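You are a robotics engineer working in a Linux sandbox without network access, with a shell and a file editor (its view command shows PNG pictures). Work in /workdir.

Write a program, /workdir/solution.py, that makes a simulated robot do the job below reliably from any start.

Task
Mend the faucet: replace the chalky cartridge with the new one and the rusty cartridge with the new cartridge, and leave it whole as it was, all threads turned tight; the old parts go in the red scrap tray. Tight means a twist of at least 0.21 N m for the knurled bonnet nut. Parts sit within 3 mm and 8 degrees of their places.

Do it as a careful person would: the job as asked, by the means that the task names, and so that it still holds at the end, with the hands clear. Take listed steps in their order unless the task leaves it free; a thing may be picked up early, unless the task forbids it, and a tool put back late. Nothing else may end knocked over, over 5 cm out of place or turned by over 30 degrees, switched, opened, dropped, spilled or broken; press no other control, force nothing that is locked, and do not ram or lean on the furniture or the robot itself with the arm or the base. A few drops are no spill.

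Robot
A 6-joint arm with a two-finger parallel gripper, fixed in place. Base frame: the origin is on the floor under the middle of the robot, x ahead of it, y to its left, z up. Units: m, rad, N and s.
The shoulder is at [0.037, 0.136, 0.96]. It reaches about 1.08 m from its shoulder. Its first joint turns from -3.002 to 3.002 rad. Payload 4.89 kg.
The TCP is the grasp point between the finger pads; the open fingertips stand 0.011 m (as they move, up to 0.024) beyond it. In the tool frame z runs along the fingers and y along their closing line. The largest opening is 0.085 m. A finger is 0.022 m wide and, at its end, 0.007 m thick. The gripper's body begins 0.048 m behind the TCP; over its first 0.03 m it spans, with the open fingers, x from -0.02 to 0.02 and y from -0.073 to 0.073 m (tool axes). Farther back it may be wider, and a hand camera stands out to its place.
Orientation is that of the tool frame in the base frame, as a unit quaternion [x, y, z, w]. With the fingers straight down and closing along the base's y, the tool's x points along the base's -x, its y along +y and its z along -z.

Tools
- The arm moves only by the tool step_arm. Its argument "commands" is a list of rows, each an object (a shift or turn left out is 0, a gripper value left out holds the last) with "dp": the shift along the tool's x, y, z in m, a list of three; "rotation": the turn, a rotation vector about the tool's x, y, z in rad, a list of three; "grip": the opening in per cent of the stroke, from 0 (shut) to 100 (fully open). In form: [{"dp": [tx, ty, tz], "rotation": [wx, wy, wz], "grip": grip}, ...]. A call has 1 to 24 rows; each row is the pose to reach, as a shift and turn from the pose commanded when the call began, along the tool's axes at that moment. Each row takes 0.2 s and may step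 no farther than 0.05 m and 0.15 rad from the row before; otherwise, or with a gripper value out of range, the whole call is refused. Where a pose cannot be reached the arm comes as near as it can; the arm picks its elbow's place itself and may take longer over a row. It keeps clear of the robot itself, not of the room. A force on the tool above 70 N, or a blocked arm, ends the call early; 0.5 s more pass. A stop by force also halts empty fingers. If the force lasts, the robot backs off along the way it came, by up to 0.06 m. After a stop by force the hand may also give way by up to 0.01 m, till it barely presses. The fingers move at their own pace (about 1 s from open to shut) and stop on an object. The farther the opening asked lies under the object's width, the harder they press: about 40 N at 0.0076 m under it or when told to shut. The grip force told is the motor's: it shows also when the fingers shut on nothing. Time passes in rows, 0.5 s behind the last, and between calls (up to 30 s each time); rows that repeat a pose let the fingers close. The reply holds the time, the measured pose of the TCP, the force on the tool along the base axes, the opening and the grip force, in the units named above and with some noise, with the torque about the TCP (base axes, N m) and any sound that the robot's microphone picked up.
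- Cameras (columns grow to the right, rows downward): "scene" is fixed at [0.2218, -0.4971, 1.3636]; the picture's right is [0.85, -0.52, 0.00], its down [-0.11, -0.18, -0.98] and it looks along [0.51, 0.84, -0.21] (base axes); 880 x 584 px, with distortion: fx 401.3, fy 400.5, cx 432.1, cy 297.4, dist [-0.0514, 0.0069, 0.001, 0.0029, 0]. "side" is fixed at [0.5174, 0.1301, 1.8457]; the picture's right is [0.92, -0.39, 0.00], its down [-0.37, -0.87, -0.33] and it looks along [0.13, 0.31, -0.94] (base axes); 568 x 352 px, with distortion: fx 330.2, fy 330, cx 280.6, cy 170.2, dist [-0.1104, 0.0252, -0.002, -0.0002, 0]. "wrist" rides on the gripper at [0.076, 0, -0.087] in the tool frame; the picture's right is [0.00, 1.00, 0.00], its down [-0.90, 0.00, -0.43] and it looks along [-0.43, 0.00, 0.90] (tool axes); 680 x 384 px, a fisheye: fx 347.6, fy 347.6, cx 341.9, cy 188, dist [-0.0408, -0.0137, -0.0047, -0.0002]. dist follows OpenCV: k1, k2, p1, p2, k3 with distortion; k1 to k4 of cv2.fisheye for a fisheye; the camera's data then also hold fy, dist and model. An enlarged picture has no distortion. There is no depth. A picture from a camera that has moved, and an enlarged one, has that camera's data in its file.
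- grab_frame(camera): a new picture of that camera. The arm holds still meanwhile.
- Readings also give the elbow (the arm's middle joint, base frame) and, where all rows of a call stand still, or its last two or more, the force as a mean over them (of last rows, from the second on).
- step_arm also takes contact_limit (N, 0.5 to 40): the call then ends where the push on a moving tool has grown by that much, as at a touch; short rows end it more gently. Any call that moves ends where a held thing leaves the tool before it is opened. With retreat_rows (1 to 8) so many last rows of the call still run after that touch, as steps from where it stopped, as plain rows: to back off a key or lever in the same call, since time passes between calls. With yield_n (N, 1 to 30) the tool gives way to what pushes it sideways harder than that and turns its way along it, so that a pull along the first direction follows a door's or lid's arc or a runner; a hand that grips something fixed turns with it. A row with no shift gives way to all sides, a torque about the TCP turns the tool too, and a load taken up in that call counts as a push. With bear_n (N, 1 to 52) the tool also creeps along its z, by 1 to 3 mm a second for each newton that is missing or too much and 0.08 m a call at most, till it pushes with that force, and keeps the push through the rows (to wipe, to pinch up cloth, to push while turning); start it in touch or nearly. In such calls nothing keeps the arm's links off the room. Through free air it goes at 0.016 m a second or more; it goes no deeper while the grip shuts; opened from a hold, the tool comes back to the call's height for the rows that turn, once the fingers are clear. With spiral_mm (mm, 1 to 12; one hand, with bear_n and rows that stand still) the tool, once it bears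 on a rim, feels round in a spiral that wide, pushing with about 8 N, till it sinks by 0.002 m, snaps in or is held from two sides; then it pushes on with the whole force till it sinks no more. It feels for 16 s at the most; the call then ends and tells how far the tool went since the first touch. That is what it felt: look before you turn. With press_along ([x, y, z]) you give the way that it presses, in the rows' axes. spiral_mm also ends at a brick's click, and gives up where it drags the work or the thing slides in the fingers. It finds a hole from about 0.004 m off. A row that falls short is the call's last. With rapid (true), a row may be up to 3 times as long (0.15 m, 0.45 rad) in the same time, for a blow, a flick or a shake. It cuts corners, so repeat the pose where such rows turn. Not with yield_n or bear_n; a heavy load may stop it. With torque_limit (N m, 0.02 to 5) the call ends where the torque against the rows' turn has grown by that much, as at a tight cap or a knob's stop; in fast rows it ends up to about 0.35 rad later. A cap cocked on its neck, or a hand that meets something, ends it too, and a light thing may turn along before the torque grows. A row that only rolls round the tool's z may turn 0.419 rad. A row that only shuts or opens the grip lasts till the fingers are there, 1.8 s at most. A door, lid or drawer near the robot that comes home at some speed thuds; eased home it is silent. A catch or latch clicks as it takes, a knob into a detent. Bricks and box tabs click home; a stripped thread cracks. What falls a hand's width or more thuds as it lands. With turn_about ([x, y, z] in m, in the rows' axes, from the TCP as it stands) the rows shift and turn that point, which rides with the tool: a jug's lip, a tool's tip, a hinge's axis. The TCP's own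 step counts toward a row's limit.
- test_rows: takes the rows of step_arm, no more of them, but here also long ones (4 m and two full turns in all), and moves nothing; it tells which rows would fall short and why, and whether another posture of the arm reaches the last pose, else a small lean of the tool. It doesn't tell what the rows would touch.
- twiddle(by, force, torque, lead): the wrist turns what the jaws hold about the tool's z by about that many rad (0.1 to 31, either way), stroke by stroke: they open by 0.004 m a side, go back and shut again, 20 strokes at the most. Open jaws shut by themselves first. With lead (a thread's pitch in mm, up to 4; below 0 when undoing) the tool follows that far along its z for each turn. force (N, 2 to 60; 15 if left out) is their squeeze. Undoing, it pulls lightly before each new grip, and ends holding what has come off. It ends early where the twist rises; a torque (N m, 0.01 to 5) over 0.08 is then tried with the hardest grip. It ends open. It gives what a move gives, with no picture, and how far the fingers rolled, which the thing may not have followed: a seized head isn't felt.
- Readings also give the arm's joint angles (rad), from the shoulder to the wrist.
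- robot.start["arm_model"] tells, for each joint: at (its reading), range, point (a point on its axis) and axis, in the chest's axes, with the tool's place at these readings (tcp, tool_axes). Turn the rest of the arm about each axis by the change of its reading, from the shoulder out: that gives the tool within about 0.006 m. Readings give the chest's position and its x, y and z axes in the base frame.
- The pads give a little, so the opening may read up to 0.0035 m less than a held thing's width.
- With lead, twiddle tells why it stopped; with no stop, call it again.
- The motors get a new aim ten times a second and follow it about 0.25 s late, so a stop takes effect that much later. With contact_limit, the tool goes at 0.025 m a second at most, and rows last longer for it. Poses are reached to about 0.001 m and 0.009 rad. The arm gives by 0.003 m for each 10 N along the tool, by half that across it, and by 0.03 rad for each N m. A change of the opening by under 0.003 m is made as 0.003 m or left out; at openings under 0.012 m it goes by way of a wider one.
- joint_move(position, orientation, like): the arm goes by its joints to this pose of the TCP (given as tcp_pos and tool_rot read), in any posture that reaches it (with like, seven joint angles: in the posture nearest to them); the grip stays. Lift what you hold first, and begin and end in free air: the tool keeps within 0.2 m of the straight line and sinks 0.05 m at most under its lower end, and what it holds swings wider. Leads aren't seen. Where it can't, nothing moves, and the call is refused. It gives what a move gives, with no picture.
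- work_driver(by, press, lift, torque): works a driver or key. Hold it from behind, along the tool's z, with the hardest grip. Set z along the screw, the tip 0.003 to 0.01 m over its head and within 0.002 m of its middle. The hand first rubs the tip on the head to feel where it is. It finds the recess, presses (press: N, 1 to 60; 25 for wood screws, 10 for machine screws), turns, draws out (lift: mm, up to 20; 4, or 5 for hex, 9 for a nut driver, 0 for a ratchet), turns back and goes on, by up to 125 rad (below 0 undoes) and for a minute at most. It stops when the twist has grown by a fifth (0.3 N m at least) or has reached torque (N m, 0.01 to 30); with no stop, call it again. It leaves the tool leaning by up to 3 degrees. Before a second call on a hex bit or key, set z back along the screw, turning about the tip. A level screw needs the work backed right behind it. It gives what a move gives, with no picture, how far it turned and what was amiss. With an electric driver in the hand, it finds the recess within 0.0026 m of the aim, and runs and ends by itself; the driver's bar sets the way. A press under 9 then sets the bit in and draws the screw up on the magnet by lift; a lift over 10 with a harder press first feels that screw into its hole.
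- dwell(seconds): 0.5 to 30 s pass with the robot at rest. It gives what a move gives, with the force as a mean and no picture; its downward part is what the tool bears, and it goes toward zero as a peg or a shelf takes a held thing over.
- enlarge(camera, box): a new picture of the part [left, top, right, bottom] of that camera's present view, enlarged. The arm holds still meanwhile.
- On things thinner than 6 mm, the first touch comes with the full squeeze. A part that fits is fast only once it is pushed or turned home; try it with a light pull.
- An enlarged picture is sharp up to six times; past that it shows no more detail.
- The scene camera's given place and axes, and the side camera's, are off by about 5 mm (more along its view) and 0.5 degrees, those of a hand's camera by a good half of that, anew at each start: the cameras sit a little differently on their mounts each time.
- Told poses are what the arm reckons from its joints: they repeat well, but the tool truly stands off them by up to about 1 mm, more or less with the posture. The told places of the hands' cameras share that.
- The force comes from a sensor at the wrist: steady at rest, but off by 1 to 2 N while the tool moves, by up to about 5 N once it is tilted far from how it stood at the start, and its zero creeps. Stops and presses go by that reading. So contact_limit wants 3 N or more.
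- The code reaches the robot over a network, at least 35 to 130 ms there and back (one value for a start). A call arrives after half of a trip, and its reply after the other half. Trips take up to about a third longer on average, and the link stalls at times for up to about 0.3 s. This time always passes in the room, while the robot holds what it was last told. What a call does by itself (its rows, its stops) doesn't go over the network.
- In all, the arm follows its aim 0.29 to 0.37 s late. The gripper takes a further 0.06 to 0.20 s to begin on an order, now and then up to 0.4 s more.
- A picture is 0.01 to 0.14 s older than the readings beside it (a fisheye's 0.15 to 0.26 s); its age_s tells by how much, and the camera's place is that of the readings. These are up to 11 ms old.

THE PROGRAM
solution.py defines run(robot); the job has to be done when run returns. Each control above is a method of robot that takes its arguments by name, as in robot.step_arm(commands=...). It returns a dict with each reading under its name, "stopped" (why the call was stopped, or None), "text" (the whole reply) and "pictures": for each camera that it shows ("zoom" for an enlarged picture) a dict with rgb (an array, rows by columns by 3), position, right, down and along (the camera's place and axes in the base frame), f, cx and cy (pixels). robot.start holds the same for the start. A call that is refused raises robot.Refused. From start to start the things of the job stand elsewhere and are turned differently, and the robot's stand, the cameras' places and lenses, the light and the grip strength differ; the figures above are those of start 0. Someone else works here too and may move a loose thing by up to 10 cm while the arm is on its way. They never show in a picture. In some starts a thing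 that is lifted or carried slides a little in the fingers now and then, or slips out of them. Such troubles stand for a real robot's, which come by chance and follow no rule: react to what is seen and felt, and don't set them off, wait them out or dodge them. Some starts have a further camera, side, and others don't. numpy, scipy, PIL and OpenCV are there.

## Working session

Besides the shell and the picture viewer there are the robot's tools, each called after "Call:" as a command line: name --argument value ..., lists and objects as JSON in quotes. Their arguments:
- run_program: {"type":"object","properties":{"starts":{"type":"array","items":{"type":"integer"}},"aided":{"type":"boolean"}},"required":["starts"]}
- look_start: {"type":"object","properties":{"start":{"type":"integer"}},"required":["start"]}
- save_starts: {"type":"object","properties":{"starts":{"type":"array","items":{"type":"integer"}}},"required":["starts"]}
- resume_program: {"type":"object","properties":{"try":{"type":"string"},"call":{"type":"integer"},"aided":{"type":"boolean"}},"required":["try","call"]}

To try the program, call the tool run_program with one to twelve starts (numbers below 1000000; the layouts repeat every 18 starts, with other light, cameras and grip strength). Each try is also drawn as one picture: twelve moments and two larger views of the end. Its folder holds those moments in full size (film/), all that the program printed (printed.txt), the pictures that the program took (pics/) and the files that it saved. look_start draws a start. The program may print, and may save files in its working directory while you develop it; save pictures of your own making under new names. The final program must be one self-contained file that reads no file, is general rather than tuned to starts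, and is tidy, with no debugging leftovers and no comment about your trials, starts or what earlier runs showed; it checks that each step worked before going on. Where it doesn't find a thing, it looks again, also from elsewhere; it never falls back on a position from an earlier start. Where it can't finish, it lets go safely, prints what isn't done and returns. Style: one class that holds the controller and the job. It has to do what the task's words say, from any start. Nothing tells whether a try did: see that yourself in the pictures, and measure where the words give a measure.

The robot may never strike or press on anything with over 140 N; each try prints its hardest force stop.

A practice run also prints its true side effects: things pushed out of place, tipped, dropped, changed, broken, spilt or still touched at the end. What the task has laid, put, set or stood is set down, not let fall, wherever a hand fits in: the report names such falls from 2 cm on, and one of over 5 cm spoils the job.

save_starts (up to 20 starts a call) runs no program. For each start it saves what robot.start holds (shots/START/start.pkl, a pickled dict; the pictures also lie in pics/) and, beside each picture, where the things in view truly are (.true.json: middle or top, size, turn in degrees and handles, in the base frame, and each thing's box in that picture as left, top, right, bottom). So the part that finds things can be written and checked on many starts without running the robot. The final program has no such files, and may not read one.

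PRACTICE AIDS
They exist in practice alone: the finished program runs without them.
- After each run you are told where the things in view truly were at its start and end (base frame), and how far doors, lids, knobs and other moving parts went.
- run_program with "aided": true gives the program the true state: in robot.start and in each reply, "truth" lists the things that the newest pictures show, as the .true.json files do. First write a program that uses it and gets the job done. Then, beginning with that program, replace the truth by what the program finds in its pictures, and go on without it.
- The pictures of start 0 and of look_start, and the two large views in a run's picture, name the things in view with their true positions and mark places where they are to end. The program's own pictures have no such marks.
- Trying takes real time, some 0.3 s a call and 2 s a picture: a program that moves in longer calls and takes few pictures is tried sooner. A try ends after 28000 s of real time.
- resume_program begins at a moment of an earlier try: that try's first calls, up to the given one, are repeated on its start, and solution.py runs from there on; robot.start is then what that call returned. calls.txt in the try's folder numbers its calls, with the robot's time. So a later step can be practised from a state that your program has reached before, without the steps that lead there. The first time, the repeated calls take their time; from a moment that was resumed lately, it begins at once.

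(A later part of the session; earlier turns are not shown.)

```bash
cd /workdir; sed -n 330,760p dev/main.py
```

```text
        handle = valve.handle
        tool = self.facing(self.bearing(valve.foot))
        cap = self.top(handle) + self.tip_reach(0.0)
        place = np.append(valve.foot[:2], cap + 0.006)
        self.move(place + 0.01 * UP, tool)
        self.grip(0.0)
        self.move(place, tool)
        self.send([self.aim] * 12, bear_n=40)
        self.aim, self.rests = (self.tcp, self.tool), 0
        self.move(place + 0.02 * UP, tool)
        handle.foot, handle.axis = valve.foot.copy(), UP
        self.pick(handle, (self.grasp_place(handle, tool), tool))
        valve.snapped = not self.yields_to_pull(self.force[2], 0.0018)
        self.release(handle)

    # ------------------------------------------------------------------ taking and placing

    def pick(self, part, grasp):
        place, tool = grasp
        self.grip(part.width + 0.016)
        part.tried.append(tool)
        self.approach(place, tool)
        self.grip(0.0)
        if abs(self.width - part.width) > 0.0035:
            raise RuntimeError(f"missed the {part.name}")
        part.tried.clear()
        self.take(part)

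    def take(self, part):
        """Note that the part is in the hand, and how; the pads centre it along their closing line."""
        foot, axis = (part.foot - self.tcp) @ self.tool * [1, 0, 1], part.axis @ self.tool * [1, 0, 1]
        self.held, part.hold = part, (foot, self.unit(axis))

    def approach(self, place, tool):
        """Go along the fingers to a grasp, ready to stop at a touch."""
        self.travel(place - 0.03 * tool[:, 2], tool)
        if self.push(place, tool, step=0.005, contact_limit=6):
            raise RuntimeError("the fingers met something")
        self.settle(place, tool)

    def lift(self, limit=12):
        """Raise the held part straight up until it is clear of what is under it."""
        place, tool = self.aim
        rise = 0.008 - min(self.gap(place + self.load() @ tool.T, self.relief(self.held)), 0.0)
        stopped = self.push(place + rise * UP, tool, step=0.003, contact_limit=limit)
        self.check_held()
        if stopped:
            part, self.held = self.held, None
            self.press(0.0, 0.0)
            self.release(part)
            raise RuntimeError(f"the {part.name} is stuck")

    def release(self, part):
        self.held = None
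        self.grip(part.width + 0.016)

    def check_held(self):
        """Keep the held part's place up to date, and notice when it has left the fingers."""
        part = self.held
        if part is None:
            return
        part.foot, part.axis = self.tcp + self.tool @ part.hold[0], self.tool @ part.hold[1]
        if self.width > 0.005:
            return
        self.held, part.lost = None, True
        part.axis = self.resting_axis(part, part.axis)
        part.foot[2] = self.seat + TABLE - self.lowest(part, part.axis)
        for valve in self.valves:
            if self.span(part.foot - valve.foot) < 0.012:
                part.foot, part.lost = valve.foot + (NUT_LOOSE if part is valve.nut else 0.0) * UP, False
        raise RuntimeError(f"the {part.name} slipped out")

    def measure_hold(self):
        """See how the part lies in the fingers now: it may have slid down, and also have tipped."""
        part = self.held
        view = self.shoot(self.middle(part), 0.6 * part.height + 0.015)
        closing = self.tool[:, 1]
        pivot = self.tcp + 0.015 * self.tool[:, 2]
        slid = [self.fit(part, [view], part.foot - slide * UP, part.axis, shift=np.array([UP, closing]))
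                for slide in (0.0, 0.005, 0.01)]
        tipped = [self.fit(part, [view], pivot + turn @ (part.foot - pivot) - slide * UP, turn @ part.axis,
                           tilt=closing[None])
                  for turn in self.spin(np.outer([0.0, -0.25, 0.25], closing)) for slide in (0.0, 0.006)]
        for fit in tipped:
            fit.quality -= 0.1
        best = max(slid + tipped, key=lambda fit: fit.quality)
        if best.quality > 0.35:
            part.hold = (best.foot - self.tcp) @ self.tool * [1, 0, 1], best.axis @ self.tool
            self.check_held()

    def align(self, foot, axis, tool):
        """The hand's pose, nearest to this tool, that gives the held part this foot and axis."""
        hold_foot, hold_axis = self.held.hold
        tool = self.swing(tool @ hold_axis, axis) @ tool
        return foot - tool @ hold_foot, tool

    def set_on(self, valve, height, entry, force, slack=0.002, tool=None):
        """Lower the held part onto the valve; it first meets the valve with its foot at entry."""
        part = self.held
        if tool is None:
            tool = self.plan_placing([valve.foot + height * UP], UP, wary=False)[2]
        above = valve.foot + (entry + 0.015) * UP
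        self.travel(*self.align(above, UP, tool))
        self.measure_hold()
        self.move(*self.align(above, UP, tool))
        place, tool = self.align(valve.foot + height * UP, UP, tool)
        self.settle(place + (entry - height + 0.004) * UP, tool)
        free = self.force[2]
        self.push(place - 0.003 * UP, tool, step=0.0015, contact_limit=4)
        self.check_held()
        if self.tcp[2] > place[2] + slack + 0.002:
            self.send([self.aim] * 3, bear_n=10, spiral_mm=4, press_along=(-UP @ self.aim[1]).tolist())
            self.aim, self.rests = (self.tcp, self.tool), 0
        self.press(free, force)
        self.press(free, 1.0)
        self.check_held()
        if self.tcp[2] > place[2] + slack:
            self.push(place + (entry - height + 0.015) * UP, tool, step=0.003)
            raise RuntimeError(f"the {part.name} does not go on")
        self.release(part)
        part.foot, part.axis = valve.foot + height * UP, UP

    def park(self, levels, axis=None, turnable=False):
        """Set the held part down on a free spot of the table or the deck, by default as it lay."""
        part = self.held
        if axis is None:
            axis = self.resting_axis(part, part.axis)
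        foot, axis, tool = self.plan_placing(self.free_spots(part, axis, levels), axis, turnable=turnable)
        self.travel(*self.align(foot + 0.025 * UP, axis, tool))
        self.measure_hold()
        self.set_down(foot, axis, tool, 0.004)

    def set_down(self, foot, axis, tool, doubt):
        """Lower the held part till it stands; doubt is how much earlier than planned it may touch."""
        part = self.held
        self.move(*self.align(foot + 0.025 * UP, axis, tool))
        place, tool = self.align(foot, axis, tool)
        free = self.force[2]
        touched = self.push(place + doubt * UP, tool, step=0.003, contact_limit=4)
        touched = touched or self.push(place - 0.008 * UP, tool, step=0.0007, contact_limit=3.5)
        self.check_held()
        if not touched or self.tcp[2] > place[2] + doubt + 0.002:
            raise RuntimeError(f"no ground under the {part.name} where it was expected")
        self.press(free, 1.0)
        self.release(part)
        part.foot, part.axis = np.append(part.foot[:2], foot[2]), axis

    def turn_up(self, part, grasp):
        """Bring a part a quarter turn nearer to upright, or else to where that can be done."""
        turns = self.turns_with(part, grasp[1])
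        self.pick(part, grasp)
        self.lift()
        if not turns:
            self.park([TABLE], turnable=True)
        elif part.axis[2] > -0.7:
            self.park([TABLE, DECK], UP)
        else:
            self.park([TABLE], self.resting_axis(part, self.tool[:, 2] * [-1, -1, 0]))

    def put_in_tray(self):
        part = self.held
        axis = self.resting_axis(part, part.axis)
        middle, along, back = self.frame()
        for right, behind in ((0.12, 0.0), (0.2, -0.1), (0.25, 0.15), (0.5, -0.05), (-0.15, 0.0), (0.0, 0.25)):
            spots = self.tray_spots(part, axis, self.overview(middle + right * along + behind * back))
            if len(spots):
                foot, end_axis, tool = self.plan_placing(spots, axis, wary=False)
                self.travel(*self.align(foot + 0.04 * UP, end_axis, tool))
                if self.red_share(self.shoot(), foot + end_axis * part.height / 2, 0.015, 0.028) > 0.6:
                    return self.set_down(foot, end_axis, tool, 0.014)
        raise RuntimeError("no scrap tray in view")

    def in_tray(self, part):
        """Whether something is at a part's place, with the tray's red all round it."""
        view = self.overview(self.middle(part))
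        point = self.middle(part)
        return self.red_share(view, point, 0.0, 0.035) > 0.35 and self.red_share(view, point, 0.0, 0.012) < 0.8

    def red_share(self, view, point, inner, outer):
        """How much of a ring round a point, at the level of the tray's floor, is red where it is seen."""
        level = self.seat + TRAY_FLOOR
        distance = self.span(self.grid - point)
        ring = (distance >= inner) & (distance < outer) & self.to_grid(view, np.ones(view.rgb.shape[:2]), level)
        return (ring & self.to_grid(view, self.tone(view, "red") > TRAY_RED, level)).sum() / max(ring.sum(), 1)

    def drop_off(self):
        """Park a part that is still in the hand."""
        self.check_held()
        if self.held is not None:
            self.lift()
            self.map_table()
            self.park([TABLE, DECK])

    def draw_back(self, rise):
        if self.held is not None:
            self.push(self.aim[0] - 0.2 * UP, self.aim[1], step=0.003, contact_limit=4)
            self.held = None
        self.grip(min(self.width + 0.016, 0.085))
        place, tool = self.aim
        if place[2] < self.lens.tcp[2]:
            self.move(self.within_reach(place + rise * UP, tool[:, 2]), tool)

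    # ------------------------------------------------------------------ planning

    def plan_grasp(self, part, turning=False):
        """The best clear grasp; with turning, one that lets a part that is not upright be turned."""
        relief = self.relief(part)
        leans, headings = np.meshgrid([1e-4, 0.13, 0.26, 0.39, 0.5], np.arange(24) * np.pi / 12)
        leans, headings = np.tile(leans.ravel(), 2), np.tile(headings.ravel(), 2) + self.bearing(part.foot)
        z = np.sin(leans)[:, None] * self.flat(headings) - np.cos(leans)[:, None] * UP
        y = self.unit(np.cross(z, part.axis)) * np.repeat([1, -1], len(z) // 2)[:, None]
        tools = np.stack([np.cross(y, z), y, z], -1)
        places = self.grasp_place(part, tools)
        usable = self.reaches(places - HOVER * z, tools) & self.reaches(places + 0.02 * UP, tools)
        costs = 0.5 * np.abs(y[:, 2]) + 0.04 * np.abs(self.roll(places, tools))
        if turning and not self.upright(part):
            costs += np.where(self.turns_with(part, tools), 0.5 * (1 - leans), 2.0 + leans)
        else:
            costs += leans
        for tool in part.tried:
            costs += 0.5 * (np.abs(y @ tool[:, 1]) > 0.9) * (z @ tool[:, 2] > 0.98)
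        costs += 0.3 * (self.gap(self.hand_points(places, tools, part.width + 0.016), self.relief(part, True)) < 0)
        for back in (0.0, 0.03):
            usable, costs = self.weigh_room(places - back * z, tools, part.width + 0.016, relief, usable, costs)
        if not usable.any():
            raise RuntimeError(f"no way to grasp the {part.name}")
        best = np.where(usable, costs, np.inf).argmin()
        return places[best], tools[best]

    def grasp_place(self, part, tool):
        z = tool[..., 2]
        along = np.abs(z @ part.axis)[..., None]
        height = part.tips + part.bite * along + 0.011 * np.sqrt(np.maximum(1 - along ** 2, 0))
        if part.axis[2] < -0.7:
            height = part.height - height
        return part.foot + height * part.axis + (part.bite - self.tip_reach(part.width)) * z

    @staticmethod
    def turns_with(part, tool):
        """Whether the hand still points downward enough after a quarter turn of the part."""
        if part.axis[2] < -0.7:
            return tool[..., 2] @ part.axis < 0.93
        return tool[..., 2] @ part.axis < -0.35

    def turnable_at(self, part, foot, axis):
        moved = Record(**{**vars(part), "foot": foot, "axis": axis})
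        try:
            return self.turns_with(moved, self.plan_grasp(moved, turning=True)[1])
        except RuntimeError:
            return False

    def plan_placing(self, feet, axis, wary=True, turnable=False):
        """The earliest of these feet, with a heading, at which the hand is clear: foot, axis and tool."""
        part = self.held
        relief = self.relief(part, wary)
        turns = self.spin(np.arange(-12, 12)[:, None] * np.pi / 12 * UP)
        tools = turns @ self.align(np.zeros(3), axis, self.aim[1])[1]
        axes = turns @ axis
        shifts = (axis - axes) * part.height / 2
        best = Record(cost=np.inf)
        for rank, foot in enumerate(feet):
            if best.cost < 0.004 * rank:
                break
            places = foot + shifts - tools @ part.hold[0]
            usable = self.reaches(places + 0.03 * UP, tools)
            if turnable:
                usable &= axes @ self.flat(self.bearing(foot)) < 0.1
            costs = 0.1 * np.abs(self.roll(places, tools) - self.roll(*self.aim)) + 0.004 * rank
            usable, costs = self.weigh_room(places, tools, part.width + 0.016, relief, usable, costs)
            for k in sorted(np.flatnonzero(usable), key=lambda k: costs[k]):
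                if costs[k] < best.cost and (not turnable or self.turnable_at(part, foot + shifts[k], axes[k])):
                    best = Record(cost=costs[k], choice=(foot + shifts[k], axes[k], tools[k]))
        if best.cost == np.inf:
            raise RuntimeError(f"no room to put the {part.name}")
        return best.choice

    def weigh_room(self, places, tools, width, relief, usable, costs):
        """Rule out the poses that touch something, and put a price on those that come near."""
        points = self.hand_points(places, tools, width)
        cramped = self.gap(points, ndimage.maximum_filter(relief, 7)) < 0.001
        return usable & (self.gap(points, relief) > 0.001), costs + 0.3 * cramped

    def free_spots(self, part, axis, levels):
        """Feet for a part on bare ground at these levels, the nearest and roomiest first."""
        relief = self.relief(part, wary=True)
        room = np.zeros(relief.shape)
        for level in levels:
            room += CELL * ndimage.distance_transform_edt(np.abs(relief - self.seat - level) < 0.001)
        need = part.radius + 0.004 if abs(axis[2]) > 0.7 else part.height / 2 + 0.012
        return self.rank_spots(part, axis, relief, room, need)

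    def tray_spots(self, part, axis, view):
        """Feet for a part on the red floor of the tray."""
        level = self.seat + TRAY_FLOOR
        red = self.to_grid(view, self.tone(view, "red") > TRAY_RED, level)
        room = CELL * ndimage.distance_transform_edt(ndimage.binary_closing(red))
        if room.max() < 0.032:
            return []
        need = min(0.032 if abs(axis[2]) > 0.7 else 0.045, room.max())
        return self.rank_spots(part, axis, np.full(room.shape, level), np.minimum(room, need), need)

    def rank_spots(self, part, axis, ground, room, need):
        points = np.dstack([self.grid[..., :2], ground])
        costs = self.span(points - part.foot) - 2.0 * np.minimum(room, need + 0.03)
        cells = (room >= need) & (self.span(points - self.shoulder) < 0.92)
        if cells.sum() > 600:
            cells[1::2] = cells[:, 1::2] = False
        points = points[cells][np.argsort(costs[cells])][:900:3]
        return points - axis * [1, 1, 0] * part.height / 2 - self.lowest(part, axis) * UP

    def relief(self, without=None, wary=False):
        """The height of everything known over the grid; when wary, all that is not bare is clutter."""
        middle, along, back = self.frame()
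        right, behind = np.abs((self.grid - middle) @ along), np.abs((self.grid - middle) @ back)
        heights = np.full(right.shape, TABLE)
        if wary:
            heights[~self.bare()] += CLUTTER_HEIGHT - 0.002
        heights[self.over_deck(self.grid)] = DECK
        heights[(right < 0.026) & (behind < DECK_HALF_SIZE[1])] = DECK + 0.015
        heights[(right < 0.013) & (behind < DECK_HALF_SIZE[1])] = SPOUT
        for valve in self.valves:
            heights[self.span(self.grid - valve.foot) < 0.025] = 0.002
        heights += self.seat
        for part in self.parts:
            if part is not without and part is not self.held:
                line = part.axis[:2] * part.height
                offsets = (self.grid - part.foot)[..., :2]
                share = np.clip(offsets @ line / (line @ line + 1e-9), 0, 1)
                under = np.linalg.norm(offsets - share[..., None] * line, axis=-1) < part.radius
                heights[under] = np.maximum(heights[under], self.top(part))
        return ndimage.maximum_filter(heights, footprint=ndimage.generate_binary_structure(2, 1))

    def gap(self, points, relief):
        """How far the lowest of each set of points stands over the relief."""
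        cells = np.rint((points - self.grid[0, 0])[..., :2] / CELL).astype(int).clip(0, len(relief) - 1)
        return (points[..., 2] - relief[cells[..., 0], cells[..., 1]]).min(-1)

    def hand_points(self, places, tools, width):
        """Points that outline the fingers, the gripper, the camera and the wrist at each pose."""
        inner, tip = width / 2, self.tip_reach(width - 0.016)
        boxes = [(-0.011, 0.011, inner, inner + 0.008, -0.017, tip),
                 (-0.008, 0.008, inner, inner + 0.014, -0.02, tip - 0.008),
                 (-0.02, 0.02, inner, inner + 0.031, -0.05, -0.02),
                 (-0.02, 0.02, 0.0, 0.07, -0.1, -0.05),
                 (-0.038, 0.038, 0.0, 0.038, -0.2, -0.1),
                 (-0.055, -0.03, 0.0, 0.02, -0.12, -0.082),
                 (0.062, 0.098, 0.0, 0.016, -0.116, -0.082)]
        hull = []
        for box in boxes:
            ticks = [np.linspace(low, high, int((high - low) / 0.02) + 2) for low, high in zip(box[::2], box[1::2])]
            points = np.stack(np.meshgrid(*ticks), -1).reshape(-1, 3)
            hull += [points, points * [1, -1, 1]]
        hand = places[:, None] + np.vstack(hull) @ np.swapaxes(tools, 1, 2)
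        joints = np.stack(self.posture(places, tools[..., 2]).joints, 1)
        ball = np.array([[0, 0, -6.5], [5, 0, -4], [-5, 0, -4], [0, 5, -4], [0, -5, -4]]) / 100
        return np.hstack([hand, (joints[:, :, None] + ball).reshape(len(places), -1, 3)])

    def load(self):
        """Points that outline the held part, in the tool's axes."""
        part = self.held
        foot, axis = part.hold
        side = np.cross(axis, [0, 1, 0])
        ring = [np.zeros(3)] + [part.radius * (np.cos(a) * side + np.sin(a) * np.array([0, 1, 0]))
                                for a in np.arange(8) * np.pi / 4]
        return np.vstack([foot + height * axis + ring for height in np.linspace(0, part.height, 4)])

    # ------------------------------------------------------------------ the arm

    def read(self, reply):
        self.tcp = np.array(reply["tcp_pos"])
        self.tool = Rotation.from_quat(reply["tool_rot"]).as_matrix()
        self.force, self.torque = np.array(reply["wrist_force"]), np.array(reply["torque"])
        self.width = reply["gripper_width"]

    def send(self, poses, **options):
        """Run the poses as rows; tell why the arm stopped early, if it did."""
        for first in range(0, len(poses), 24):
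            start, axes = self.aim
            batch = poses[first:first + 24]
            rows = [{"dp": ((place - start) @ axes).tolist(),
                     "rotation": Rotation.from_matrix(axes.T @ tool).as_rotvec().tolist()} for place, tool in batch]
            reply = self.robot.step_arm(commands=rows, **options)
            self.read(reply)
            self.aim = batch[-1]
            if reply["stopped"] or "out of reach" in reply["text"]:
                self.aim, self.rests = (self.tcp, self.tool), 0
                if not reply["stopped"]:
                    raise RuntimeError("a pose is out of reach")
                return reply["stopped"]
        return None

    def push(self, place, tool, step=0.02, turn=0.135, **options):
        """A straight move that may meet something; tell why it stopped early, if it did."""
        return self.send(self.glide(self.aim, (place, tool), step, turn), **options)

    def move(self, place, tool, turn=0.135, shift=True):
        self.follow(self.glide(self.aim, (place, tool), 0.035, turn), shift)

    def follow(self, poses, shift=True):
        """Run poses through free air, and learn from the end where the arm is really aimed."""
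        stopped = self.send(poses + poses[-1:] * 2)
        self.check_held()
        if stopped:
            raise RuntimeError(f"the arm was stopped ({stopped})")
        if shift:
            self.rests += 1
            share = 1 / min(self.rests, 4)
            place, tool = self.aim
            error = Rotation.from_matrix(self.tool @ tool.T).as_rotvec()
            self.aim = place + share * (self.tcp - place), self.spin(share * error) @ tool

    def settle(self, place, tool):
        for _ in range(3):
            if np.linalg.norm(self.tcp - place) < 0.0006:
                return
            self.move(place, tool)

    def travel(self, place, tool):
        """Go up, across and down, no higher than it takes to clear everything."""
        start, start_tool = self.aim
        relief = self.relief(wary=self.span(place - start) > 0.03)
        for level in max(start[2], place[2]) + np.arange(0.0, 0.25, 0.015):
            first = self.within_reach(np.append(start[:2], level), start_tool[:, 2]), start_tool
            last = self.within_reach(np.append(place[:2], level), tool[:, 2]), tool
            places, tools = map(np.array, zip(*self.glide(first, last, 0.01, 0.1)))
            points = self.hand_points(places, tools, self.width)
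            if self.held is not None:
                points = np.hstack([points, places[:, None] + self.load() @ np.swapaxes(tools, 1, 2)])
            if self.gap(points, relief).min() > 0.014:
                break
        legs = (self.aim, first), (first, last), (last, (place, tool))
```

```bash
cd /workdir; sed -n 760,1400p dev/main.py
```

```text
        legs = (self.aim, first), (first, last), (last, (place, tool))
        self.follow([pose for leg in legs for pose in self.glide(*leg, 0.035, 0.135)])

    def press(self, free, force, tolerance=1.0):
        """Creep up or down until the hand pushes down with this force; free is the reading in the air."""
        for _ in range(6):
            missing = force - (self.force[2] - free)
            if abs(missing) < tolerance:
                return
            self.push(self.aim[0] - np.clip(missing / STIFFNESS, -0.004, 0.002) * UP, self.aim[1], step=0.001)

    def grip(self, width):
        for _ in range(3):
            self.read(self.robot.step_arm(commands=[{"grip": min(100.0, width / 0.085 * 100)}] * 2))
            if self.width > width - 0.004:
                return
        raise RuntimeError("the fingers do not open")

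    def glide(self, start, end, step, turn):
        """Poses from start to end, curving round the robot and rolling the way that the wrist can."""
        rolls = self.roll(*start), self.roll(*end)
        sweep = self.bearing(end[0]) - self.bearing(start[0])
        ends = np.array([[start[0] - self.shoulder, start[1][:, 2]], [end[0] - self.shoulder, end[1][:, 2]]])
        ends[1] = ends[1] @ self.spin(sweep * UP)

        def poses(shares):
            unswept = ends[0] + shares[:, None, None] * (ends[1] - ends[0])
            offsets, z = np.moveaxis(unswept @ self.spin(-sweep * shares[:, None] * UP), 1, 0)
            places, z = self.shoulder + offsets, self.unit(z)
            places[shares < 1] = self.within_reach(places, z, 0.003)[shares < 1]
            zero = self.posture(places, z).zero
            roll = np.interp(shares, (0, 1), rolls)[:, None]
            x = zero * np.cos(roll) + np.cross(z, zero) * np.sin(roll)
            return places, np.stack([x, np.cross(z, x), z], -1)

        shares = np.linspace(0, 1, 50)
        places, tools = poses(shares)
        turns = Rotation.from_matrix(np.swapaxes(tools[:-1], 1, 2) @ tools[1:]).magnitude()
        rows = np.maximum(np.linalg.norm(np.diff(places, axis=0), axis=1) / step, turns / turn) + 1e-9
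        rows = np.append(0, np.cumsum(rows))
        return list(zip(*poses(np.interp(np.linspace(0, rows[-1], int(rows[-1]) + 2)[1:], rows, shares))))

    def posture(self, place, z):
        """The wrist's joints, the arm's stretch and the tool's x at zero roll, for a place and a z."""
        wrist = place - 0.242 * z
        across = self.flat(self.bearing(wrist) + np.arccos(0.134 / np.maximum(self.span(wrist - self.shoulder), 0.14)))
        zero = self.unit(np.cross(across, z))
        bend = wrist + 0.1 * zero
        forearm = bend - 0.134 * across
        return Record(zero=zero, joints=(wrist, bend, forearm), skew=np.abs((across * z).sum(-1)),
                      stretch=np.linalg.norm(forearm - self.shoulder, axis=-1))

    def roll(self, place, tool):
        zero, x = self.posture(place, tool[..., 2]).zero, tool[..., 0]
        return np.arctan2((np.cross(zero, x) * tool[..., 2]).sum(-1), (zero * x).sum(-1))

    def reaches(self, place, tool):
        posture = self.posture(place, tool[..., 2])
        return (posture.stretch < REACH) & (posture.skew < 0.88) & (np.abs(self.roll(place, tool)) < STROKE)

    def within_reach(self, place, z, allowance=0.0):
        for _ in range(4):
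            excess = np.maximum(self.posture(place, z).stretch - REACH - allowance, 0)
            place = place - excess[..., None] * self.flat(self.bearing(place))
        return place

    def turned_within_limit(self, place, tool, angle):
        """The tool turned about the vertical by this angle, or as near to it as the wrist allows."""
        angles = angle + np.array(sorted(np.arange(-0.5, 0.5, 0.01), key=abs))
        tools = self.spin(angles[:, None] * UP) @ tool
        return tools[np.argmax(np.abs(self.roll(place, tools)) < ROLL_LIMIT)]

    @staticmethod
    def tip_reach(width):
        return 0.024 - 0.013 * (max(width, 0.0) / 0.085) ** 2.7

    # ------------------------------------------------------------------ finding things

    def find_handles(self):
        """Look round from on high for the faucet's two handles, and measure them."""
        hot = self.make_part(HANDLE, "hot handle", "red", 0.12)
        cold = self.make_part(HANDLE, "cold handle", "blue", 0.12)
        start = self.lens.tcp
        self.move(self.within_reach(np.append(self.aim[0][:2], start[2]), self.aim[1][:, 2]), self.aim[1])
        for swing in (0.0, -0.5, 0.5, -1.0, 1.0):
            heading = self.bearing(start) + swing
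            self.move(0.65 * self.flat(heading) + (start[2] + 0.08) * UP, self.facing(heading, -0.25))
            if self.spot_hot_handle(hot) and self.spot_cold_handle(hot, cold):
                self.calibrate(hot, cold)
                return hot, cold
        raise RuntimeError("no faucet in view")

    def spot_hot_handle(self, hot):
        """Look for a red-capped handle, at any height, from where the hand is."""
        view = self.shoot()
        self.balance(view.rgb.reshape(-1, 3))
        eye = self.camera(view)[0]
        levels = eye[2] - 0.3 * 1.12 ** np.arange(7)
        spots = [self.meet(eye, ray, eye[2] - 0.4) for ray in self.blobs(hot, view) if ray[2] < -0.65]
        return any(self.adopt(hot, self.recognise(hot, spot, levels, [UP])) for spot in spots[:4])

    def spot_cold_handle(self, hot, cold):
        """Make sure of the hot handle from above, and look for its fellow."""
        tool = self.facing(self.bearing(hot.foot), -0.25)
        self.move(self.within_reach(np.append(hot.foot[:2], self.top(hot) + 0.2), tool[:, 2]), tool)
        view = self.shoot()
        eye = self.camera(view)[0]
        if not self.adopt(hot, self.recognise(hot, self.middle(hot), hot.foot[2] + np.array([-0.05, 0, 0.05]), [UP])):
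            return False
        spots = [self.meet(eye, ray, self.top(hot)) for ray in self.blobs(cold, view)]
        return any(self.adopt(cold, self.recognise(cold, spot, [hot.foot[2]], [UP]))
                   for spot in spots if abs(self.span(spot - hot.foot) - VALVE_SPACING) < 0.03)

    def calibrate(self, hot, cold):
        """Measure the handles from all round, and with that how the camera sits on the hand."""
        self.grip(0.085)
        self.mount = np.zeros(6)
        poses = {cold.name: [(0.0, 0.0, 0.11), (-2.2, 0.0, 0.08)],
                 hot.name: [(-2.3, 0.0, 0.08), (-0.8, 0.0, 0.17), (0.8, 0.0, 0.08), (2.3, 0.0, 0.08),
                            (0.0, -0.4, 0.1), (0.0, 0.4, 0.1)]}
        views = {}
        for handle in (cold, hot):
            views[handle.name] = []
            for turn, lean, distance in poses[handle.name]:
                tool = self.facing(self.bearing(handle.foot) + turn, lean)
                place = handle.foot + handle.height * UP - distance * tool[:, 2]
                self.move(self.within_reach(place, tool[:, 2]), tool)
                views[handle.name].append(self.shoot(handle.foot + 0.05 * UP, 0.045))
                if len(views[handle.name]) == 1:
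                    handle.foot = self.fit(handle, views[handle.name], handle.foot, UP, reach=0.012).foot
        for handle in (hot, cold):
            fit = self.fit(handle, views[handle.name], handle.foot, UP, reach=0.012, calibrate=handle is hot)
            if not self.adopt(handle, [fit]):
                raise RuntimeError(f"the {handle.name} is not where it was seen")
        if abs(self.span(hot.foot - cold.foot) - VALVE_SPACING) > 0.003:
            raise RuntimeError("the handles do not belong together")

    def locate(self, part, turning=False):
        """Find a part, last from just before its grasp, and tell that grasp."""
        seen = False
        for _ in range(6):
            if part.lost:
                self.search(part)
            part.lost = True
            place, tool = self.plan_grasp(part, turning)
            part.lost = False
            hover = place - HOVER * tool[:, 2]
            if seen and np.linalg.norm(hover - self.tcp) < 0.012 and np.trace(tool.T @ self.tool) > 2.9:
                return place, tool
            self.grip(max(self.width, part.width + 0.016))
            self.travel(hover, tool)
            seen = self.track(part)
            part.lost = not seen
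        raise RuntimeError(f"cannot make out the {part.name}")

    def track(self, part):
        """Correct a part's pose from a near view, if it can on the same ground; tell whether it is there."""
        views = [self.shoot(self.middle(part), 0.5 * part.height + 0.02)]
        free = self.fit(part, views, part.foot, part.axis, tilt=self.tilts(part.axis), reach=0.006)
        free.quality -= 0.12
        return self.adopt(part, [free, self.fit(part, views, part.foot, part.axis, PLANE, UP[None], reach=0.006)])

    @staticmethod
    def adopt(part, fits):
        """Give a part the pose of the best of these fits, if that is good enough."""
        best = max(fits, key=lambda fit: fit.quality, default=None)
        if best is None or best.quality < GOOD_FIT:
            return False
        part.foot, part.axis, part.view, part.lost = best.foot, best.axis, best.views[0], False
        return True

    def sight_valve(self, valve):
        """Measure the bare valve from two sides."""
        views = []
        for turn in (-1.2, 1.2):
            self.travel(valve.foot + 0.11 * UP, self.facing(self.bearing(valve.foot) + turn))
            views.append(self.shoot(valve.foot + 0.02 * UP, 0.035))
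        fit = self.fit(valve, views, valve.foot, UP, shift=PLANE, reach=0.004)
        if fit.quality < 0.4:
            raise RuntimeError(f"cannot make out the {valve.name}")
        self.centre(valve, fit)
        valve.sighted = True

    def centre(self, valve, reference):
        """Put a valve, with all that is on it, on the axis of something just measured."""
        for part in [part for part in self.parts if self.rides(part, valve)]:
            part.foot = np.append(reference.foot[:2], part.foot[2])

    def search(self, part):
        """Look for a part from above, first where it was last, then all over the work place."""
        middle, along, back = self.frame()
        places = [self.middle(part) - 0.05 * back] + [
            middle + right * along + behind * back
            for behind in (-0.08, 0.12, -0.25) for right in (-0.25, 0.05, 0.35)]
        others = [other for other in self.parts if other is not part and other.colour == part.colour]
        for place in places:
            sightings = [self.recognise(part, spot, [level], self.resting_axes(part))
                         for spot, level in self.spots(part, self.overview(place))[:7]]
            sightings = [fits for fits in sightings if fits and all(
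                np.linalg.norm(fits[0].middle - self.middle(other)) > 0.018 for other in others)]
            for fits in sorted(sightings, key=lambda fits: -fits[0].quality):
                if self.confirm(part, fits):
                    return
        raise RuntimeError(f"cannot find the {part.name}")

    def spots(self, part, view):
        """Places of a part's colour, each with the level of the ground there, the nearest to the part first."""
        eye = self.camera(view)[0]
        spots = []
        for ray in self.blobs(part, view):
            level = self.seat + (DECK if self.over_deck(self.meet(eye, ray, self.seat + 0.01)) else TABLE)
            spot = self.meet(eye, ray, level + 0.02)
            if ray[2] < -0.5 and self.span(spot - self.shoulder) < 1.1:
                spots.append((spot, level))
        return sorted(spots, key=lambda entry: self.span(entry[0] - self.middle(part)))

    def confirm(self, part, fits):
        """Look at a find along its length too; the two views settle its height and which end is which."""
        point = fits[0].middle
        way = self.unit(fits[0].axis * [1, 1, 0] + 0.1 * self.flat(self.bearing(point) + 1.2))
        way *= np.sign(way @ self.flat(self.bearing(point)))
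        tool = self.facing(np.arctan2(way[1], way[0]))
        place = np.append((point - 0.05 * way)[:2], max(point[2] + 0.13, self.seat + SPOUT + 0.035))
        self.travel(self.within_reach(place, tool[:, 2]), tool)
        view = self.shoot(point, 0.5 * part.height + 0.025)
        return self.adopt(part, [self.fit(part, [view] + fit.views, fit.foot, fit.axis, tilt=self.tilts(fit.axis),
                                          reach=0.008, alone=True) for fit in fits])

    def recognise(self, part, spot, levels, axes):
        """Try these resting poses on an enlarged view of a spot; tell the likely fits, the best first."""
        view = self.shoot(spot, 0.06)
        eye = self.camera(view)[0]
        shrink = 5
        mask = np.clip(self.tone(view, part.colour)[::shrink, ::shrink] / part.strength - 0.5, 0, 1)
        rays = self.rays(view, shrink * np.dstack(np.indices(mask.shape)[::-1]).astype(float))
        sight = self.unit(spot - eye)
        off_sight = np.linalg.norm(self.unit(rays) - sight, axis=-1) * np.linalg.norm(spot - eye)
        guesses = []
        for level in levels:
            for axis in axes:
                height = level - self.lowest(part, axis) + axis[2] * part.height / 2
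                anchor = self.meet(eye, rays[len(mask) // 2, mask.shape[1] // 2], height) - axis * part.height / 2
                body = self.trace(part, anchor, axis, eye, rays.reshape(-1, 3))[0].reshape(mask.shape) == PAINT
                rim = ndimage.binary_dilation(body, iterations=4) & ~body
                kernel = body / max(body.sum(), 1) - rim / max(rim.sum(), 1)
                scores = np.where(off_sight < 0.04, cv2.filter2D(mask.astype(float), -1, kernel), -1)
                best = np.unravel_index(scores.argmax(), scores.shape)
                guesses.append((scores[best], self.meet(eye, rays[best], height) - axis * part.height / 2, axis))
        guesses.sort(key=lambda guess: -guess[0])
        fits = [self.fit(part, [view], foot, axis, tilt=self.tilts(axis), alone=True)
                for score, foot, axis in guesses[:6] if score > 0.3]
        return sorted([fit for fit in fits if fit.quality > 0.8 * GOOD_FIT], key=lambda fit: -fit.quality)

    def blobs(self, part, view):
        """Rays to the small patches of a part's colour, the most distinct first."""
        mask = (self.tone(view, part.colour) > part.strength).astype(np.float32)
        scores = cv2.GaussianBlur(mask, (0, 0), 5) - 1.5 * cv2.GaussianBlur(mask, (0, 0), 22)
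        rows, columns = np.nonzero((scores == ndimage.maximum_filter(scores, 25)) & (scores > 0.22))
        order = np.argsort(-scores[rows, columns])
        return self.unit(self.rays(view, np.column_stack([columns, rows])[order].astype(float)))

    def overview(self, place):
        """A wide view from high over a place; it also adds to the map of the bare table."""
        tool = self.facing(self.bearing(place), -0.2)
        self.travel(self.within_reach(np.append(place[:2], self.seat + 0.25), tool[:, 2]), tool)
< truncated lines 266-302 >
...points[shown] - eye)[0] == HOLE
        return shown.reshape(self.grid.shape[:2])

    def lettering(self, handle):
        """The word on a handle's cap as last seen, sampled in rings from the faucet's long axis on."""
        along = self.frame()[1]
        circle = self.spin(np.radians(np.arange(360))[:, None] * UP) @ along @ self.swing(UP, handle.axis).T
        rings = handle.foot + handle.height * handle.axis + np.linspace(0.001, 0.01, 19)[:, None, None] * circle
        tones = np.nan_to_num(self.sample(self.tone(handle.view, handle.colour), self.project(handle.view, rings)))
        return tones - ndimage.gaussian_filter(tones, (3, 30), mode=("nearest", "wrap"))

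    def cap_turn(self, handle):
        """By how much a handle is turned from the way it first stood on the faucet."""
        now = self.lettering(handle)
        return np.radians(np.argmax([(np.roll(handle.word, k, 1) * now).sum() for k in range(360)]))

    # ------------------------------------------------------------------ pictures and fitting

    def shoot(self, point=None, radius=None):
        """A picture of the hand camera: all of it, or enlarged round a point."""
        if point is None:
            return self.make_view(self.robot.grab_frame(camera="wrist")["pictures"]["wrist"])
        as_at_start = self.lens.tcp + self.lens.tool @ ((point - self.tcp) @ self.tool)
        size = np.array(self.lens.rgb.shape[1::-1])
        distance = np.linalg.norm(as_at_start - self.lens.told[0])
        half = int(np.clip(self.lens.focal[0] * radius / distance, 57, size[1] / 2))
        centre = np.clip(self.project(self.lens, as_at_start), half, size - half).astype(int)
        box = [*(centre - half).tolist(), *(centre + half).tolist()]
        return self.make_view(self.robot.enlarge(camera="wrist", box=box)["pictures"]["zoom"])

    def make_view(self, picture):
        axes = np.column_stack([picture["right"], picture["down"], picture["along"]])
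        return Record(rgb=picture["rgb"], told=(np.array(picture["position"]), Rotation.from_matrix(axes).as_matrix()),
                      focal=np.array([picture["f"], picture.get("fy", picture["f"])]),
                      centre=np.array([picture["cx"], picture["cy"]]),
                      bend=[*picture["dist"][::-1], 1] if picture.get("model") == "fisheye" else None,
                      tcp=self.tcp, tool=self.tool, width=self.width, tones={})

    def camera(self, view):
        place, axes = view.told
        return place + axes @ self.mount[:3], axes @ self.spin(self.mount[3:])

    def project(self, view, points):
        place, axes = self.camera(view)
        local = (points - place) @ axes
        if view.bend is None:
            return local[..., :2] / np.maximum(local[..., 2:], 1e-6) * view.focal + view.centre
        off = np.linalg.norm(local[..., :2], axis=-1, keepdims=True) + 1e-12
        angle = np.arctan2(off, local[..., 2:])
        bent = np.where(angle < 1.1, angle * np.polyval(view.bend, angle ** 2), 10.0)
        return local[..., :2] / off * bent * view.focal + view.centre

    def rays(self, view, pixels):
        plane = (pixels - view.centre) / view.focal
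        if view.bend is not None:
            angle = bent = np.linalg.norm(plane, axis=-1, keepdims=True) + 1e-12
            for _ in range(6):
                angle = np.minimum(bent / np.polyval(view.bend, angle ** 2), 1.3)
            plane = plane / bent * np.tan(angle)
        return np.concatenate([plane, np.ones_like(plane[..., :1])], axis=-1) @ self.camera(view)[1].T

    def balance(self, colours):
        """Take the camera's colour cast from pixels that are mostly grey."""
        colours = colours[(colours.max(1) < 250) & (colours.min(1) > 50)].astype(float)
        if len(colours) > 100:
            self.cast = np.median(colours / colours.mean(1, keepdims=True), axis=0)

    def tone(self, view, colour):
        """How red, blue or brassy each pixel is, whatever the light."""
        if colour not in view.tones:
            rgb = cv2.GaussianBlur((view.rgb / self.cast).astype(np.float32), (0, 0), 0.8 if view.bend else 1.5)
            r, g, b = np.moveaxis(rgb, 2, 0)
            grey = (r + g + b) / 3
            tones = {"red": np.minimum(r - g, r - b) - 0.5 * np.abs(g - b),
                     "blue": np.minimum(b - r, 2 * (b - g)),
                     "brass": np.minimum(r - b, 2 * (g - b))}
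            view.tones[colour] = tones[colour] / (grey + 0.25 * np.percentile(grey, 85))
        return view.tones[colour]

    @staticmethod
    def sample(image, pixels):
        return ndimage.map_coordinates(image, [pixels[..., 1], pixels[..., 0]], order=1, cval=np.nan)

    @staticmethod
    def trace(part, foot, axis, eye, rays):
        """The surface that each ray meets first (HOLE for none), and at what multiple of the ray."""
        low, high, radius, surface = np.array(part.shape).T
        height, climb = (eye - foot) @ axis, (rays @ axis)[:, None] + 1e-12
        start, across = eye - foot - height * axis, rays - climb * axis
        a, b = (across ** 2).sum(1)[:, None] + 1e-18, (across @ start)[:, None]
        square = b * b - a * (start @ start - radius ** 2)
        root = np.sqrt(np.maximum(square, 0))
        ends = (low - height) / climb, (high - height) / climb
        enter = np.maximum((-b - root) / a, np.minimum(*ends))
        leave = np.minimum((-b + root) / a, np.maximum(*ends))
        enter[(square < 0) | (enter > leave)] = np.inf
        solid = enter.copy()
        for hole in 2 * np.flatnonzero(surface == HOLE).tolist():
            inside = (solid > enter[:, [hole]] - 1e-9) & (solid < leave[:, [hole]])
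            solid = np.where(inside, leave[:, [hole]], solid)
        solid[(solid > leave - 1e-9) | (surface == HOLE)] = np.inf
        depth = solid.min(1)
        return np.where(np.isfinite(depth), surface[solid.argmin(1)], HOLE), depth

    def behind_fingers(self, view, points):
        eye = (self.camera(view)[0] - view.tcp) @ view.tool
        sights = (points - view.tcp) @ view.tool - eye + 1e-12
        inner, tip = view.width / 2 - 0.0007, self.tip_reach(view.width) + 0.002
        hidden = np.zeros(len(points), bool)
        for box in ([[-0.0125, inner, -0.02], [0.0125, inner + 0.016, tip]],
                    [[-0.021, inner, -0.08], [0.021, inner + 0.04, tip - 0.04]]):
            for side in (1, -1):
                ends = ((np.array(box) * [1, side, 1])[:, None] - eye) / sights
                hidden |= ends.min(0).max(1) < np.minimum(ends.max(0).min(1), 1.0)
        return hidden

    def outline(self, view, part, foot, axis, alone):
        """Points, pixels and outward normals of the visible border of a part's colour."""
        eye = self.camera(view)[0]
        toward = eye - foot - (eye - foot) @ axis * axis + 1e-9
        near = self.unit(toward)
        side = np.cross(axis, near)
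        points, tangents = [], []
        for low, high, radius, _ in part.shape:
            angles = np.linspace(0, 2 * np.pi, int(radius * 6000), endpoint=False)[:, None]
            for height in (low, high) if high - low > 3e-4 else (high,):
                points.append(foot + height * axis + radius * (np.cos(angles) * near + np.sin(angles) * side))
                tangents.append(np.cos(angles) * side - np.sin(angles) * near)
            graze = min(radius / np.linalg.norm(toward), 1.0)
            heights = np.arange(low + 0.0007, high, 0.001)[:, None]
            for sign in (1, -1):
                points.append(foot + heights * axis + radius * (graze * near + sign * np.sqrt(1 - graze ** 2) * side))
                tangents.append(axis + 0 * heights)
        points, tangents = np.vstack(points), np.vstack(tangents)
        pixels = self.project(view, points)
        normals = self.unit((self.project(view, points + 1e-4 * tangents) - pixels)[:, ::-1] * [1, -1])
        ahead, behind = (self.trace(part, foot, axis, eye, self.rays(view, pixels + sign * normals))[0] == PAINT
                         for sign in (0.4, -0.4))
        normals[ahead] *= -1
        keep = (ahead != behind) & ~self.behind_fingers(view, points)
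        for other in () if alone or part is self.held else self.parts:
            if other is not part and self.span(other.foot - foot) < 0.06:
                keep &= self.trace(other, other.foot, other.axis, eye, points - eye)[1] > 0.999
        return points[keep], pixels[keep], normals[keep]

    def edges(self, view, part, foot, axis, reach, alone):
        """For each outline point: the way across the edge, how far the picture's edge lies off, its weight."""
        points, pixels, normals = self.outline(view, part, foot, axis, alone)
        slopes = np.column_stack([((self.project(view, points + nudge) - pixels) * normals).sum(1)
                                  for nudge in 1e-5 * SPACE]) / 1e-5
        scales = np.linalg.norm(slopes, axis=1, keepdims=True)
        steps = np.linspace(-reach, reach, 41)
        spread = np.maximum(1.0, reach / 12 * scales)
        inner, outer = (self.sample(self.tone(view, part.colour),
                                    pixels[:, None] + (steps * scales + sign * spread)[..., None] * normals[:, None])
                        for sign in (-1, 1))
        seen = np.isfinite(inner + outer).all(1)
        drops = (inner - outer)[seen]
        best = np.clip((drops * (1 - 0.6 * (steps / reach) ** 2)).argmax(1), 1, 39)
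        before, peak, after = (drops[np.arange(len(drops)), best + k] for k in (-1, 0, 1))
        finer = np.clip((before - after) / np.minimum(2 * (before - 2 * peak + after), -1e-9), -1, 1)
        weights = np.clip(peak / min(0.08, 0.5 * part.strength) - 0.15, 0, 1)
        return points[seen], (slopes / scales)[seen], steps[best] + finer * reach / 20, weights

    def fit(self, part, views, foot, axis, shift=SPACE, tilt=FIXED, reach=0.005, calibrate=False, alone=False):
        """Draw a part's outline onto the colour edges; the quality is the share of it that then lies on one."""
        for reach in np.geomspace(reach, 0.0008, 7):
            middle = foot + axis * part.height / 2
            rows, offsets, weights = [], [], []
            for view in views:
                points, across, offset, weight = self.edges(view, part, foot, axis, reach, alone)
                row = [across @ shift.T, 25 * np.cross(points - middle, across) @ tilt.T]
                if calibrate:
                    eye, axes = self.camera(view)
                    row += [-across @ axes, -2 * np.cross(points - eye, across) @ axes]
                rows.append(np.hstack(row))
                offsets.append(offset)
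                weights.append(weight)
            rows, offsets, weights = np.vstack(rows), np.concatenate(offsets), np.concatenate(weights)
            if len(rows) < 25:
                return Record(foot=foot, axis=axis, middle=middle, views=views, quality=0.0)
            step = np.zeros(rows.shape[1])
            for spread in reach * np.array([1.0, 0.5, 0.3, 0.2]):
                weighted = rows.T * weights / (1 + ((offsets - rows @ step) / spread) ** 2) ** 2
                step = np.linalg.solve(weighted @ rows + 0.02 * np.eye(len(step)), weighted @ offsets)
            moves, turns, mount = np.split(step, [len(shift), len(shift) + len(tilt)])
            axis = self.spin(25 * turns @ tilt) @ axis
            foot = middle + moves @ shift - axis * part.height / 2
            if calibrate:
                self.mount = self.mount + mount * [1, 1, 1, 2, 2, 2]
        quality = np.mean(weights * (np.abs(offsets - rows @ step) < 0.0004))
        return Record(foot=foot, axis=axis, middle=middle, views=views, quality=quality)

    # ------------------------------------------------------------------ geometry

    @staticmethod
    def make_part(kind, name, colour, strength, foot=None):
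        return Record(**kind, name=name, colour=colour, strength=strength, foot=foot, axis=UP,
                      lost=False, tried=[])

    def frame(self):
        """The faucet's middle at the height of the seat, the way from hot to cold, and the way to its back."""
        hot, cold = (valve.foot for valve in self.valves)
        middle, along = (hot + cold) / 2, self.unit((cold - hot) * [1, 1, 0])
        back = np.cross(UP, along)
        return middle, along, back * np.sign(back @ (middle - self.shoulder))

    def over_deck(self, points):
        middle, along, back = self.frame()
        return (np.abs((points - middle) @ np.column_stack([along, back])) < DECK_HALF_SIZE).all(-1)

    @staticmethod
    def tilts(axis):
        """About which axes a part may be found turned: one that stands on an end stands straight."""
        return FIXED if abs(axis[2]) > 0.999 else SPACE

    def rides(self, part, valve):
        return part.axis[2] > 0.94 and self.span(self.middle(part) - valve.foot) < 0.007

    @staticmethod
    def upright(part):
        return part.axis[2] > 0.9

    @staticmethod
    def middle(part):
        return part.foot + part.axis * part.height / 2

    def top(self, part):
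        return part.foot[2] - self.lowest(part, -part.axis)

    @staticmethod
    def lowest(part, axis):
        """The height of a part's lowest point over its foot."""
        return min(min(low * axis[2], high * axis[2]) - radius * np.hypot(*axis[:2])
                   for low, high, radius, _ in part.shape)

    def resting_axes(self, part):
        return [UP, -UP] + [self.resting_axis(part, self.flat(k * np.pi / 12)) for k in range(24)]

    def resting_axis(self, part, axis):
        """The nearest axis with which a part rests on level ground."""
        if abs(axis[2]) > 0.7:
            return np.sign(axis[2]) * UP
        return self.unit(self.unit(axis * [1, 1, 0]) + part.lying * UP)

    def bearing(self, place):
        return np.arctan2((place - self.shoulder)[..., 1], (place - self.shoulder)[..., 0])

    @staticmethod
    def facing(heading, lean=0.0):
        """The tool pointing down, its camera looking toward the heading and its fingers leaning that way."""
        return Rotation.from_euler("ZY", [heading, -lean]).as_matrix() @ np.diag([-1.0, 1.0, -1.0])

    @classmethod
    def swing(cls, start, end):
        """The least rotation from one direction to another."""
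        normal = np.cross(start, end)
        return cls.spin(cls.unit(normal) * np.arctan2(np.linalg.norm(normal), start @ end))

    @staticmethod
    def spin(vector):
        return Rotation.from_rotvec(vector).as_matrix()

    @staticmethod
    def meet(eye, ray, level):
        return eye + ray * (level - eye[2]) / min(ray[2], -1e-6)

    @staticmethod
    def flat(angle):
        return np.stack([np.cos(angle), np.sin(angle), np.zeros_like(angle)], -1)

    @staticmethod
    def span(vector):
        return np.linalg.norm(vector[..., :2], axis=-1)

    @staticmethod
    def unit(vector):
        return vector / (np.linalg.norm(vector, axis=-1, keepdims=True) + 1e-15)


def run(robot):
    FaucetJob(robot).run()
```

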